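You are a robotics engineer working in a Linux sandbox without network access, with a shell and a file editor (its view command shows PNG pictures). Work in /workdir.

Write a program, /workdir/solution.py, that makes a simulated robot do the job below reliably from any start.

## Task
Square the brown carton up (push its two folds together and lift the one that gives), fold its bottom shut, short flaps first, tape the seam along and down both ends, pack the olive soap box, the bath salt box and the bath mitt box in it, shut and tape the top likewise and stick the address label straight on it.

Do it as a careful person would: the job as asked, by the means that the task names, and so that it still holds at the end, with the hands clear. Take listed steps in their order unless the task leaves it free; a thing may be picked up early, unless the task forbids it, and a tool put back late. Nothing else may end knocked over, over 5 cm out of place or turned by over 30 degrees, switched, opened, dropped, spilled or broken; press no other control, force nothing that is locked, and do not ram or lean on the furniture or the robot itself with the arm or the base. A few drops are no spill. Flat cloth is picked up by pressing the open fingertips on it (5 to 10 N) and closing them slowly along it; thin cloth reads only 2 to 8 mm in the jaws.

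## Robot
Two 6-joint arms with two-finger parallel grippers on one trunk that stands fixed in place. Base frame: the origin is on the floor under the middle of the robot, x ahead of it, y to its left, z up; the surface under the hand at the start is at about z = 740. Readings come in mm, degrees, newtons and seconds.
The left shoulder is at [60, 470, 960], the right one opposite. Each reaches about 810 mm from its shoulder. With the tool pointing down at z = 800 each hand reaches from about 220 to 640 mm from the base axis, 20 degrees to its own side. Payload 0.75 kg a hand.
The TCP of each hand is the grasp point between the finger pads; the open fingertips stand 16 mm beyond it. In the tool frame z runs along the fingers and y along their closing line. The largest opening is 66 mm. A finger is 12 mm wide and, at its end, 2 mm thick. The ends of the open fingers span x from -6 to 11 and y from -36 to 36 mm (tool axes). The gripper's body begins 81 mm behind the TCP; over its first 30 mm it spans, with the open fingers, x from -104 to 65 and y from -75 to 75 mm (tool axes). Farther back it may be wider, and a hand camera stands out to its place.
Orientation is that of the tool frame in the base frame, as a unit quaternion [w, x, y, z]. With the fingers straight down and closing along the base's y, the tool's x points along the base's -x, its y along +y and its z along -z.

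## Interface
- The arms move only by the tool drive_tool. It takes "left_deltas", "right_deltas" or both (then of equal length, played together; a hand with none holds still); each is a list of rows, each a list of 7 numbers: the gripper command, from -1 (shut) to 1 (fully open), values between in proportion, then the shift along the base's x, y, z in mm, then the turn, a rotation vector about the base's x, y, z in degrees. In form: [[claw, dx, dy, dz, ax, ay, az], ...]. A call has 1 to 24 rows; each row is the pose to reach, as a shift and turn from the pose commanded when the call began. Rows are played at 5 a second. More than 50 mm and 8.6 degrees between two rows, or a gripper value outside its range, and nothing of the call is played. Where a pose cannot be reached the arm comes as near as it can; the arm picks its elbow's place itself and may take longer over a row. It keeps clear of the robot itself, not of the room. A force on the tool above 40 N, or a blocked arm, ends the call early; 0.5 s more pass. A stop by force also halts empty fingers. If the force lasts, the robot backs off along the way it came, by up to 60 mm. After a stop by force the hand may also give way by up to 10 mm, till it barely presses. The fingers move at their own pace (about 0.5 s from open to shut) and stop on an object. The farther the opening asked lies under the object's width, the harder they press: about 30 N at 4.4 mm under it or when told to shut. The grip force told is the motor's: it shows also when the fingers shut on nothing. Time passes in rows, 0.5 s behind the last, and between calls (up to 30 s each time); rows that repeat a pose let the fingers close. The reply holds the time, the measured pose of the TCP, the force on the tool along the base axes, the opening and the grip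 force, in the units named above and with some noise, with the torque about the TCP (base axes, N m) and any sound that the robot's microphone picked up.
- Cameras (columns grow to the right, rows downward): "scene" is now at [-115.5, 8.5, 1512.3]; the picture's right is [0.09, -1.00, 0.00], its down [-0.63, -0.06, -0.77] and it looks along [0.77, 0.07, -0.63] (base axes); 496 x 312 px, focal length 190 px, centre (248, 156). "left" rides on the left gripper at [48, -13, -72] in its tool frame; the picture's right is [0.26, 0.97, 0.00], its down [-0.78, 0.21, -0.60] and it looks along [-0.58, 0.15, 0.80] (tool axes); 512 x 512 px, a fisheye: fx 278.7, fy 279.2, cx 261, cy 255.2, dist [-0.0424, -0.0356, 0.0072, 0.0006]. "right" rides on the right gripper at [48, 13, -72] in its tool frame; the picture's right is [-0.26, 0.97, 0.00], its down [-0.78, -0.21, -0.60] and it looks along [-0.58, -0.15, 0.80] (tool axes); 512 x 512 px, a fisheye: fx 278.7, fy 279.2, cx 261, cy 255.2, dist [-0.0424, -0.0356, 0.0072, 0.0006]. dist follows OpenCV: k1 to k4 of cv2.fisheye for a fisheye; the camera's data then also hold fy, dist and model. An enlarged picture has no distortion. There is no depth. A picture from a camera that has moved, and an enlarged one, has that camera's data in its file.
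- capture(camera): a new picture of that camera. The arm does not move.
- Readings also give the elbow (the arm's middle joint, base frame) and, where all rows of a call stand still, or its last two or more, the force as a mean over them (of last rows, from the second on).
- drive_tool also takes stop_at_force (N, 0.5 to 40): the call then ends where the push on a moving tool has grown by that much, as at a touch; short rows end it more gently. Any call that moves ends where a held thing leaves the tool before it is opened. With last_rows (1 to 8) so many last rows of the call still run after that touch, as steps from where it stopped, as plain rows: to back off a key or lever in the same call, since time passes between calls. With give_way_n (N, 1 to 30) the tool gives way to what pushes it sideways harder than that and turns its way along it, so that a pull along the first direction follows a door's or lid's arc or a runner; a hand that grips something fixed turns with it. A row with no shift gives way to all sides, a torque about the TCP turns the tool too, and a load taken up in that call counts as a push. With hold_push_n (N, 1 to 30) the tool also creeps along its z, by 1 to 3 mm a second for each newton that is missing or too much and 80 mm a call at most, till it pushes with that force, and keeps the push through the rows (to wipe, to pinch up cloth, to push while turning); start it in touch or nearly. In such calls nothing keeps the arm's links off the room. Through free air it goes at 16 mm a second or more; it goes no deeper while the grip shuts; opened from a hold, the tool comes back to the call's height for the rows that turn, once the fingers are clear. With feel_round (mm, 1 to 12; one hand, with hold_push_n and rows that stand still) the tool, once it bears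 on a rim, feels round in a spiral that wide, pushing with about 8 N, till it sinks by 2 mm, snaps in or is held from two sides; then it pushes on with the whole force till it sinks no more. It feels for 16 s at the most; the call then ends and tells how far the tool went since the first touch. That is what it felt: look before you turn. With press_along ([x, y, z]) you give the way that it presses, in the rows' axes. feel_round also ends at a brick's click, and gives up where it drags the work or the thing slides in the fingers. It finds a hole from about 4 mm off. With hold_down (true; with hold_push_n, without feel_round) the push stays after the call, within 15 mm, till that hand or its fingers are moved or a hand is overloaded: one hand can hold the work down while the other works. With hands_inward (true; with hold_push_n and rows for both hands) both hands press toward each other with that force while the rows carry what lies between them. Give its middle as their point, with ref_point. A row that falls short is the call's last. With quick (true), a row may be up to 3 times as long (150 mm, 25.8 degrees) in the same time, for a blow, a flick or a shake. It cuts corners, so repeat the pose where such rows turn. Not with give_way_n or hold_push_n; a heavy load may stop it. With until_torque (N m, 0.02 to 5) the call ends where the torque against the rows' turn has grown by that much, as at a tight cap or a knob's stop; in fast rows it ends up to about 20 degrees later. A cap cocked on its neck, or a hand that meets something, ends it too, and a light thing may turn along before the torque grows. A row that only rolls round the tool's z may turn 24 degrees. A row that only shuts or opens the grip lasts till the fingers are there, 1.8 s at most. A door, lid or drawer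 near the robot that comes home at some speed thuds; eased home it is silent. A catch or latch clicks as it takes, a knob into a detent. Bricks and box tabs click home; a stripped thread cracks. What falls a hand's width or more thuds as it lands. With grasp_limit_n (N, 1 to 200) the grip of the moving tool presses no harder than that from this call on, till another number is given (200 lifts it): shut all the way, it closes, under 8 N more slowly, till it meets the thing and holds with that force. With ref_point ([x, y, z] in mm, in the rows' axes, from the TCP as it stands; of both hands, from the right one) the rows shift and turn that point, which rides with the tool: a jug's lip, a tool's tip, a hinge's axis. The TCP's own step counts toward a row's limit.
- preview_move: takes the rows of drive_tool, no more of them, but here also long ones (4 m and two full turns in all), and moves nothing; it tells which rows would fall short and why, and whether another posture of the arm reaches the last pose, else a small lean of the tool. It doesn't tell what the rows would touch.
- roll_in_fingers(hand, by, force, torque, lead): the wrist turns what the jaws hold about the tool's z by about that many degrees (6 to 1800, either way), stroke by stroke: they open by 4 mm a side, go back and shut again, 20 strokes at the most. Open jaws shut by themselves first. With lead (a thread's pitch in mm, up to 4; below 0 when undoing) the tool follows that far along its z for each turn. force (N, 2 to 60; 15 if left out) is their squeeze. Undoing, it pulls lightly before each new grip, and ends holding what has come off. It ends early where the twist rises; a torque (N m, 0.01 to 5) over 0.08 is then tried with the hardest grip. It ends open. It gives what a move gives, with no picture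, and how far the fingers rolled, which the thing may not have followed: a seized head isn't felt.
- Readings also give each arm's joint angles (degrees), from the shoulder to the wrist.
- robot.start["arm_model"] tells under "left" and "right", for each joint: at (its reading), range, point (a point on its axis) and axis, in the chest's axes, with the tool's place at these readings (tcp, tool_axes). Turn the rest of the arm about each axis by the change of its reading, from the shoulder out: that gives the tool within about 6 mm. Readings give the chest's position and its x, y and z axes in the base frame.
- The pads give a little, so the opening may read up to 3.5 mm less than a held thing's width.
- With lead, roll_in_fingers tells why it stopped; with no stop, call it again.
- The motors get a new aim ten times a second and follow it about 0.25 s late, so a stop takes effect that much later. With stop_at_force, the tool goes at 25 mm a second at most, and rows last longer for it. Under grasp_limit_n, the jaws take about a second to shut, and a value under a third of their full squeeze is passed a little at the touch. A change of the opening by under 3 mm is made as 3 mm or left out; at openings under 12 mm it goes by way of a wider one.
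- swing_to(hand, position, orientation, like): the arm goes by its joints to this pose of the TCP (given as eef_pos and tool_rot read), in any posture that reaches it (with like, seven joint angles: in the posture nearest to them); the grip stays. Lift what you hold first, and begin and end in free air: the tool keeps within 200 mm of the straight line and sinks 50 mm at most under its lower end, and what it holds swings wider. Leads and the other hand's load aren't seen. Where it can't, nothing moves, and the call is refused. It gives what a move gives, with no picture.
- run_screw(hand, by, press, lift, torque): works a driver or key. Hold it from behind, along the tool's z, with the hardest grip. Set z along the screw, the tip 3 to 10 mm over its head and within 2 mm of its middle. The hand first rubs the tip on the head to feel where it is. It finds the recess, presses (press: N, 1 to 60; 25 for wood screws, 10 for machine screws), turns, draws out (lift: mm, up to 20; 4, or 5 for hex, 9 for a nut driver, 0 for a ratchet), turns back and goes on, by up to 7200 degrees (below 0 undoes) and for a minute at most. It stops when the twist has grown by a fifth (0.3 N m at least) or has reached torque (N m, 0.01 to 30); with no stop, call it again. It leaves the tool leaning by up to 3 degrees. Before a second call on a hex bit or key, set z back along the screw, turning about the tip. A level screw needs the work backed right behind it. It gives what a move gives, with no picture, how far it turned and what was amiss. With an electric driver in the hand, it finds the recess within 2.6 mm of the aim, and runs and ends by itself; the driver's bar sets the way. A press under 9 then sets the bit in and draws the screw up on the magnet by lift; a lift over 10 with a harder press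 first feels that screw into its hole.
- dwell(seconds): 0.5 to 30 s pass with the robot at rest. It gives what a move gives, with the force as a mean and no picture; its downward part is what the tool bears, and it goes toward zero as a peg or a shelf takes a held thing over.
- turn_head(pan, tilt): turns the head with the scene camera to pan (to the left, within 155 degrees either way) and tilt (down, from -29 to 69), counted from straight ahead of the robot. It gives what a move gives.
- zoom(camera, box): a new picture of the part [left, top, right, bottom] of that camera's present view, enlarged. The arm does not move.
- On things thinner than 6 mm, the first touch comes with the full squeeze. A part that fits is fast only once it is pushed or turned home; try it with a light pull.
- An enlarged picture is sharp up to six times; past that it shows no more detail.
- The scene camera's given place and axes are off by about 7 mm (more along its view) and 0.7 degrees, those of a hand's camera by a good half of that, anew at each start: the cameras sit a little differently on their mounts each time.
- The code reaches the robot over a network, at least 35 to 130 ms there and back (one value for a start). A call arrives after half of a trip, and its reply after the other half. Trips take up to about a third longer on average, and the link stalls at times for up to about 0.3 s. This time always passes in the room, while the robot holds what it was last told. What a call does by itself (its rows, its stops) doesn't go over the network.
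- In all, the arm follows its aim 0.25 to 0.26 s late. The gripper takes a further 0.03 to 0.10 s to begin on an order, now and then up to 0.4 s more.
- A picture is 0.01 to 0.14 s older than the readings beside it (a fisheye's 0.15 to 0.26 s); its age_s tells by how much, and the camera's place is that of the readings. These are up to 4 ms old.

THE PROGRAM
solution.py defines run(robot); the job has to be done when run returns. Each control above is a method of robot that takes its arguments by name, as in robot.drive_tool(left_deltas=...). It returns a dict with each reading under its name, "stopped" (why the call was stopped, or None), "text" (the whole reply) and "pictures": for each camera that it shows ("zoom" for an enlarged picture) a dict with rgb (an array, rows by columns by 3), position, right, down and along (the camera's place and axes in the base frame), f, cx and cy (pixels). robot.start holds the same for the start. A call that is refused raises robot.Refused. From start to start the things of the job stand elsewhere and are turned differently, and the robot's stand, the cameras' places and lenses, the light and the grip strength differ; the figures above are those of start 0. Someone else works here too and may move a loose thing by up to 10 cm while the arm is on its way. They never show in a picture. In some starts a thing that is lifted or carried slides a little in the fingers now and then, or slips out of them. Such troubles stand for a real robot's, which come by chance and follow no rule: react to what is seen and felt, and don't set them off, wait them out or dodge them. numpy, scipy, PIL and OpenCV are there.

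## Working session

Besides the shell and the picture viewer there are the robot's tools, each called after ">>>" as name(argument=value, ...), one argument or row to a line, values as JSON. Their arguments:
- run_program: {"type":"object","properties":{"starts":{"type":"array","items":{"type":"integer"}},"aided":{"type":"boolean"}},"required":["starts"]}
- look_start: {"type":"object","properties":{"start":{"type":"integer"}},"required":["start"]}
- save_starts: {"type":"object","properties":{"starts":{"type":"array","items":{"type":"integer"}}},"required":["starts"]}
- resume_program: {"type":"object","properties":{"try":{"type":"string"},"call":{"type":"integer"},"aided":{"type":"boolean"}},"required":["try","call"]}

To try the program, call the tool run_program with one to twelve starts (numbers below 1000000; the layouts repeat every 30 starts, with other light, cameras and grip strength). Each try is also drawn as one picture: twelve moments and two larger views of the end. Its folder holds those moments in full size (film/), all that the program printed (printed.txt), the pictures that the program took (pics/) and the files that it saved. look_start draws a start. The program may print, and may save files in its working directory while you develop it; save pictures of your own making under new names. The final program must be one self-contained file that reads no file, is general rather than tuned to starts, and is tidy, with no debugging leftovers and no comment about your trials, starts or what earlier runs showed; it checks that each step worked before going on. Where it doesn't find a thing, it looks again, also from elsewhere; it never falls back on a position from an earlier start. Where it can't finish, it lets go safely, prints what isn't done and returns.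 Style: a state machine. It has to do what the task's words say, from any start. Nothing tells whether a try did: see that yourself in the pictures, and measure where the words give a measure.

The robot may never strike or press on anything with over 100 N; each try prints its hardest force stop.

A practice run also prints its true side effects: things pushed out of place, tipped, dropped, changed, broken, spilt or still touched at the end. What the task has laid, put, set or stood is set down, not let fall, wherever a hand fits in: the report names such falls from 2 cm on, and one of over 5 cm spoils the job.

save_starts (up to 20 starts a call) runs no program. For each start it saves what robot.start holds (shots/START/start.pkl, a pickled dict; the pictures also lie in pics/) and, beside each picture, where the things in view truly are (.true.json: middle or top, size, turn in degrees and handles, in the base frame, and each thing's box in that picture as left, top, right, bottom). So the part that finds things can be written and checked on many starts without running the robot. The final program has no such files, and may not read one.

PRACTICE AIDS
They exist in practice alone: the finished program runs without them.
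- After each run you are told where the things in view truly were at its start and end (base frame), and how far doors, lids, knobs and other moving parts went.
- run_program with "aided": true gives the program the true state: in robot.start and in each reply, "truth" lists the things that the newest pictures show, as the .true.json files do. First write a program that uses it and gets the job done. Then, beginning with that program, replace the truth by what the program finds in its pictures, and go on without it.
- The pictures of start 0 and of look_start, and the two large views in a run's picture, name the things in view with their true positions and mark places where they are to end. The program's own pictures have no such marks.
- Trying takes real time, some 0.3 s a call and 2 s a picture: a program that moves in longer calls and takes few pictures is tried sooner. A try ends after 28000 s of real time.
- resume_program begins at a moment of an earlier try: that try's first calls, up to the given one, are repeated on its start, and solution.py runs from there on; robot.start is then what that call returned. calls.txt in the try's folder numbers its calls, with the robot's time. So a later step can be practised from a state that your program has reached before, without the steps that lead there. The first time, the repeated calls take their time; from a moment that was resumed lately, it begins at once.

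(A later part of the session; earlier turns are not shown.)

```bash
cd /workdir && md5sum solution.py; wc -l src/*; cat dev.py | head -150
```

```text
0fbc0b6060a3e49963c215b3f1ddea81  solution.py
< truncated lines 85-92 >
...and 809200 failed, rest ran to the end
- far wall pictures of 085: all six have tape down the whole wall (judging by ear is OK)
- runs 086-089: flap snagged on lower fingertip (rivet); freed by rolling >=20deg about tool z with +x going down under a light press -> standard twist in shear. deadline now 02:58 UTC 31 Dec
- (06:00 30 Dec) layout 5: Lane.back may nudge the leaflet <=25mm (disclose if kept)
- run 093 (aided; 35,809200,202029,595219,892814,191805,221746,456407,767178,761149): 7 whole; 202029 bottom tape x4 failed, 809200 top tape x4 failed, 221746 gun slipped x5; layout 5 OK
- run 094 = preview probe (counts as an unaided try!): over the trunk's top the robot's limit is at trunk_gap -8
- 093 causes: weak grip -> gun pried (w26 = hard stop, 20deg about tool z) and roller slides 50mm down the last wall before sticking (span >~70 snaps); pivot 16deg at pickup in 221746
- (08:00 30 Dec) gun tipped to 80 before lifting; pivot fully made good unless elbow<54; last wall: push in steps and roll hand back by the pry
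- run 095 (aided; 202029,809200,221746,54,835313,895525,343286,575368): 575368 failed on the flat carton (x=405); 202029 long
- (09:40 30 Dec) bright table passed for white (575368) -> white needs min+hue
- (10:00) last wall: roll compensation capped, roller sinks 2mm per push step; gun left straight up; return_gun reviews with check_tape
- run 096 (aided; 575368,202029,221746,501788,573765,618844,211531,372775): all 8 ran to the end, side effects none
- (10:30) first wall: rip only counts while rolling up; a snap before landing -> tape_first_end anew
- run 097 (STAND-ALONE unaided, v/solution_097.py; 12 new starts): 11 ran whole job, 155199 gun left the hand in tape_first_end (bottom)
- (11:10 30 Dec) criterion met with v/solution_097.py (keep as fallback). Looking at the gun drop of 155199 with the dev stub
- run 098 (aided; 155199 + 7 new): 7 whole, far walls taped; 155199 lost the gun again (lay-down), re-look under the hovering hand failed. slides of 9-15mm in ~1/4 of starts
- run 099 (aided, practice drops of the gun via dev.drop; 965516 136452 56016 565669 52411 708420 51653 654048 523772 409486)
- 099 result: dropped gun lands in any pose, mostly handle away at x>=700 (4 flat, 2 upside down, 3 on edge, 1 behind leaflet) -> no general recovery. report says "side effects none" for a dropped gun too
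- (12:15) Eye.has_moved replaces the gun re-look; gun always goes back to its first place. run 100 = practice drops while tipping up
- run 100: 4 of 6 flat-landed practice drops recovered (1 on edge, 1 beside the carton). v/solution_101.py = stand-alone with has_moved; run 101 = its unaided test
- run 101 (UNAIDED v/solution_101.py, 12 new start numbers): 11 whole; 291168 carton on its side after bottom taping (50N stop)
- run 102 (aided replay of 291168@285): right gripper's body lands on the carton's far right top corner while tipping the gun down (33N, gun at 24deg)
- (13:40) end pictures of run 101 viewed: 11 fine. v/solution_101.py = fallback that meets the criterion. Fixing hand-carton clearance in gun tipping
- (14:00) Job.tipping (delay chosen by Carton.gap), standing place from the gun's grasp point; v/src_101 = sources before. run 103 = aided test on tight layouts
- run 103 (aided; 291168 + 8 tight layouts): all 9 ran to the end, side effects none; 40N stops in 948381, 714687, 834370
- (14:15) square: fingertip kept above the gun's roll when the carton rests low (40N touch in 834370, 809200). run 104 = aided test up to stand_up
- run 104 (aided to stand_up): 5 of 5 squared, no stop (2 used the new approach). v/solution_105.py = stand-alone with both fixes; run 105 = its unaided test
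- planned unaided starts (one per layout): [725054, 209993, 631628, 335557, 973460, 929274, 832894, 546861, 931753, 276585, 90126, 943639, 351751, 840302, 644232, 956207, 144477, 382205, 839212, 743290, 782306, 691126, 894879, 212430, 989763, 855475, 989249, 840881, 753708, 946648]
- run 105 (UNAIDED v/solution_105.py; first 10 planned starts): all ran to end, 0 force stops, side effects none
   513 src/a_base.py
   285 src/b_model.py
   487 src/c_eye.py
  1178 src/c_job.py
  2463 total
"""dev harness: builds the program from src/, logs, saves the job at each state, resumes"""
import sys,os,glob,pickle,types,builtins,traceback,re,json
import numpy as np
np.set_printoptions(precision=1,suppress=True,linewidth=200)
def source(): return ''.join(open(f).read() for f in sorted(glob.glob('/workdir/src/[a-z]_*.py')))
if not os.path.exists('/tmp/prog.py') or open('/tmp/prog.py').read()!=source(): open('/tmp/prog.py','w').write(source())
M=types.ModuleType('prog'); sys.modules['prog']=M
exec(compile(source(),'/tmp/prog.py','exec'),M.__dict__)
from prog import *
def log(*a,**k):
    with open('log.txt','a') as f: builtins.print(*a,file=f,**k)
M.print=lambda *a:log(*(('!!',) if len(a)==1 and not a[0].startswith(' ') else ()),*a)
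def ii(v): return '('+','.join(str(int(round(x))) for x in v)+')'
class Tap:
    live=None
    def __init__(s,robot): Tap.live=robot; s.n=0; s.truth={}; s.loud=False; s.rig=None; s.note(robot.start)
    @property
    def start(s): return Tap.live.start
    @property
    def Refused(s): return Tap.live.Refused
    def note(s,r):
        for t in r.get('truth') or []: s.truth[t['name']]=dict(t,call=s.n)
    def __getattr__(s,name):
        if name.startswith('__'): raise AttributeError(name)
        def f(**k):
            r=getattr(Tap.live,name)(**k); s.n+=1; s.note(r); s.last={k:v for k,v in r.items() if k.endswith("force")}
            x=' | '.join(l[:200] for l in r['text'].split('\n') if l and not l.startswith(('stops so far','time_s','left_','right_','chest','head pan','left joints allow','right joints allow')))
            if name in('drive_tool','swing_to','dwell') and (s.loud or x):
                o=f'[{s.n}] {name[:5]}'
                for a in s.rig.arms:
                    if a.side+'_deltas' in k or k.get('hand')==a.side:
                        p=np.array(r[a.side+'_eef_pos']); o+=f" {a.side[0].upper()} p{ii(p)} e{np.round(p-a.aim.pos,1)} F{ii(r[a.side+'_force'])} w{r[a.side+'_width']:.1f}"
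                log(o,x)
            return r
        return f
NAMES={FRONT:'front',RIGHT_WALL:'right',BACK:'back',LEFT_WALL:'left'}
def true_carton(tap,prior):
    T={k[13:]:t for k,t in tap.truth.items() if k.startswith('brown carton') and t['call']==tap.n}
    c=replace(prior,flaps=dict(prior.flaps))
    for w in ('left wall','right wall'):
        if w in T: c.shear=T[w]['now']
    if 'back wall' in T: c.shear=180-T['back wall']['now']
    obs=[]
    for w,n in NAMES.items():
        k=n+' wall' if w else ''
        if k in T: obs.append((w,None,np.array(T[k]['centre'],float)))
        for e,m in ((BOTTOM,'bottom'),(TOP,'top')):
            t=T.get(f'{n} {m} flap')
            if t: c.flaps[w,e]=t['now']; obs.append((w,e,np.array(t['centre'],float)))
    def mk(x): return replace(c,origin=prior.origin+x[:3],axes=turn_by(x[3:])@prior.axes)
    def res(x):
        d=mk(x); o=[x*1e-3]
        for w,e,p in obs:
            if e is None: m,a,n=d.wall_frame(w); o.append(m+n*CARD/2-p)
            else: h,a,out,n=d.flap_frame((w,e)); o.append(h+out*FLAP/2+n*CARD/2-p)
        return np.concatenate(o)
    r=least_squares(res,np.zeros(6),loss='soft_l1',f_scale=1.5); d=mk(r.x); d.err=np.abs(r.fun).max(); d.seen=len(obs); return d
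def show(c): return f"mid{ii(c.middle)} u{bearing(c.axes[:,0]):.0f} uz={np.degrees(np.arcsin(c.axes[2,0])):.0f} vz={np.degrees(np.arcsin(np.clip(c.axes[2,1],-1,1))):.0f} th={c.shear:.0f} B{ii([c.flaps[w,BOTTOM] for w in range(4)])} T{ii([c.flaps[w,TOP] for w in range(4)])}"
REC=[]
def keep(**k):
    with open('rec.pkl','ab') as f: pickle.dump(k,f)
def cur(tap,name):
    t=tap.truth.get(name); return t if t and t['call']==tap.n else None
class Watch(Eye):
    """the real eye, compared with the truth where there is one"""
    def zoom(s,point,half):
        c,rgb=Eye.zoom(s,point,half); s.lastpic=dict(call=s.robot.n,camera=c,rgb=rgb,error=s.error,col=s.table_colour,front=s.front,truth=[t for t in s.robot.truth.values() if t['call']==s.robot.n]); return c,rgb
    def keep(s,kind,**k): keep(kind=kind,**s.lastpic,**k)
    def __getstate__(s): return {k:v for k,v in s.__dict__.items() if k!='lastpic'}
    def calibrate(s):
        r=Eye.calibrate(s); log('  calib',r,s.error,*[a.offset for a in s.rig.arms],[round(a.true_state(rd,a.offset)[0][2]+16*a.true_state(rd,a.offset)[1][2,2]-z,1) for a,rd,z in s.touches]); return r
    def versus(s,c,tag):
        t=true_carton(s.robot,c); f=cur(s.robot,'brown carton'); o=''
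        if t.seen>2: o=f" ERR{ii(c.middle-t.middle)} yaw{wrap(bearing(c.axes[:,0])-bearing(t.axes[:,0])):.0f} th{c.shear-t.shear:.0f} {({k:round(c.flaps[k]-t.flaps[k]) for k in c.flaps if abs(c.flaps[k]-t.flaps[k])>6}) or ''}"
        elif f: o=f" err{ii(c.point(0,0,-CARD/2)-f['centre'])} yaw{wrap(bearing(c.axes[:,0])-f['yaw'],180):.0f} tilt{f['tilt']}"
        log(f'  {tag}[{s.robot.n}]',show(c),o); return t
    def likeliest(s,guesses,*flaps):
        try: c=Eye.likeliest(s,guesses,*flaps)
        except Trouble: s.keep('carton',prior=guesses[0],flaps=flaps,found=None); raise
        s.versus(c,'wide'); s.keep('wide',found=c,guesses=guesses); return c
    def carton(s,prior,*flaps):
        try: c=Eye.carton(s,prior,*flaps)
        except Trouble: s.keep('carton',prior=prior,flaps=flaps,found=None); raise
        s.versus(c,'look'); s.keep('carton',prior=prior,flaps=flaps,found=c); return c
    def glimpse(s,prior,*flaps):
        c=Eye.glimpse(s,prior,*flaps); s.versus(c,'glim' if c is not prior else 'BLIND'); s.keep('glimpse',prior=prior,flaps=flaps,found=c); return c
    def nearest(s,prior,*flaps):
        r=Eye.nearest(s,prior,*flaps)
        if sys._getframe(1).f_code.co_name=='confirm_carton': s.versus(r[0],'conf'); s.keep('confirm',prior=prior,found=r[0])
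        return r
    def is_taped(s,*a): r=Eye.is_taped(s,*a); s.keep('tape',args=a,found=r); return r
    def off(s,name,pos,yaw,found):
        t=cur(s.robot,name); s.keep(name,found=found)
        log(f'  {name[-8:]}[{s.robot.n}]',ii(pos[:2]),round(yaw),t and f"err{ii((pos-t['centre'])[:2])} {wrap(yaw-t['yaw'],180):.0f}"); return found
    def gun(s): g=Eye.gun(s); return s.off('red tape gun',g.origin,bearing(g.axes[:,0]),g)
    def box(s,k): b=Eye.box(s,k); return s.off(k.name,b.top,b.yaw,b)
    def label(s,**k): l=Eye.label(s,**k); return s.off('address label',l.middle,bearing(l.along)-90,l)
    def stuck_label(s,p): l=Eye.stuck_label(s,p); return s.off('address label',l.middle,bearing(l.along)-90,l)
    def lane(s,p): l=Eye.lane(s,p); log('  lane',l.front,l.back,l.pin); return l
def note(job,tag):
    e=job.eye; e.zoom(job.carton.middle,300); t=true_carton(e.robot,job.carton); e.keep('note',tag=tag,state=job.state,prior=job.carton,true=t)
    if t.seen>2: log(f'  {tag}[{e.robot.n}]',show(t))
def note_gun(job):
    g,a,e=job.gun,job.right,job.eye; G=a.rot@g.hand_rot.T; o=a.pos-G@g.hand_pos
    e.zoom(o+G@vec(60,-20,0),250); t=cur(e.robot,'red tape gun'); e.keep('held gun',state=job.state,origin=o,axes=G,gun=replace(g),pos=a.pos,rot=a.rot,carton=job.carton)
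    top,run,across=job.seam; d=o+G@ROLLER-top+103.5*run
    log(f"  roller[{e.robot.n}] u,w,z",ii([d@run,d@across,d[2]]),f'lean {np.degrees(np.arcsin(-G[:,0]@run)):.0f} rips {[*job.rig.heard.values()]}',t and f"true-believed in gun axes{ii(G.T@(vec(*t['centre'])-o))} tilt {t.get('tilt')} w{a.width:.1f}")
def note_box(job,box):
    e=job.eye; e.zoom(job.carton.middle+40*EZ,200); t=cur(e.robot,box.name); top,run,across=job.seam; e.keep('packed',box=box,carton=job.carton)
    if t: d=vec(*t['centre'])-job.carton.middle; log(f'  box[{e.robot.n}] slot,w',ii([-d@run,d@across]),t['foot_top_z'],'yaw',round(wrap(t['yaw']-bearing(across),180)),'tilt',t['tilt'])
def note_label(job):
    a,e=job.right,job.eye; e.zoom(a.tip+30*a.rot[:,2] if a.pos[1]>-600 or a.pos[2]<1000 else job.carton.middle+50*EZ,180); t=cur(e.robot,'address label'); e.keep('held label',state=job.state,pos=a.pos,rot=a.rot,carton=job.carton)
    p=job.label_place()
    if t: log(f'  label[{e.robot.n}]',ii(t['centre']),'yaw',t['yaw'],'tilt',t['tilt'],t['foot_top_z'],'tip',ii(a.tip),'w',a.width,'place',ii(p.middle),round(bearing(p.along)-90))
M.note,M.note_gun,M.note_box,M.note_label=note,note_gun,note_box,note_label
EDGE={0:242,1:320,2:262,3:248,4:244,5:220,6:230,7:250,8:320,9:236,10:256,11:238,12:228,13:250,14:210,15:220,16:250,17:294,18:252,19:260,20:264,21:240,22:220,23:254,24:292,25:302,26:308,27:294,28:246,29:224}
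def things(n): return {t['name']:t for t in json.load(open(f'/workdir/shots/{n}/all.json'))}
def layout(gun): return min(range(30),key=lambda n:norm(vec(*things(n)['red tape gun']['centre'])-gun))
def go(robot,resume=None,until=None,loud=(),first=None,eye=Watch,most=3):
    """resume=(run prefix,call); stops before state until"""
    if resume:
        Tap.live=robot; job=pickle.load(open(f'/workdir/runs/{resume[0]}/state{resume[1]}.pkl','rb')); tap=job.rig.robot
        if first: job.state=first
    else:
        saves={}; tap=Tap(robot); job=Job(tap); job.eye=eye(job.rig); tap.rig=job.rig
    while True:
        pickle.dump(job,open(f'state{tap.n}.pkl','wb')); log(f'== {job.state} @{tap.n}')
        if job.state is None or job.state==until or (job.state=='recover' and sum(n for k,n in job.tries.items() if k[0]=='recover')>=most): break
        tap.loud=job.state in loud or loud=='all'
        try: job.step()
        except Exception as e:
            log('!!',repr(e),[f'{f.name}:{f.lineno}' for f in traceback.extract_tb(e.__traceback__)][2:]); break
    if job.state is None and job.end==TOP:
        try: far_wall(job)
        except Exception as e: log('  far wall',repr(e))
    return job
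def far_wall(job):
    top,run,across=job.seam; a=job.right
    aim,=choose(a,([Aim(top-(SEAM/2+d)*run+h*EZ-s*across,tool(bearing(run)+az,tilt),OPEN)] for d,h,s in((70,50,0),(50,50,30),(40,60,50)) for az in(0,-30,-50) for tilt in(0,10,20)),easy=50)
    job.hover(a,aim,60); job.rig.go(a,aim,pause=2); p=job.rig.robot.capture(camera='right')['pictures']['right']; keep(kind='far',call=job.rig.robot.n,rgb=p['rgb']); job.rig.shift(a,50*EZ); job.park(a)
def why(arm,aims,near=None,beside=None):
    lo,hi=M.JOINT_LOW,M.JOINT_HIGH; M.JOINT_LOW,M.JOINT_HIGH=lo-999,hi+999; last=arm.aim
    for a in aims:
        last=a.after(last); q=arm.solve(last.pos,last.rot,near); near=q if q is not None else near
        log('  ',arm.side[0],ii(last.pos),None if q is None else ii(q),f'gap {trunk_gap(last):.0f}',q is not None and f'{trunk_gap(arm.as_read(q)):.0f}',q is not None and beside and [(round(hand_gap(last,o)),round(hand_gap(arm.as_read(q),beside[0].as_read(beside[0].solve(o.pos,o.rot))))) for o in beside[1]])
    M.JOINT_LOW,M.JOINT_HIGH=lo,hi
M.why=why
def load(robot,run,call):
    Tap.live=robot; return pickle.load(open(f'/workdir/runs/{run}/state{call}.pkl','rb'))
def gun_truth(job,tag):
```

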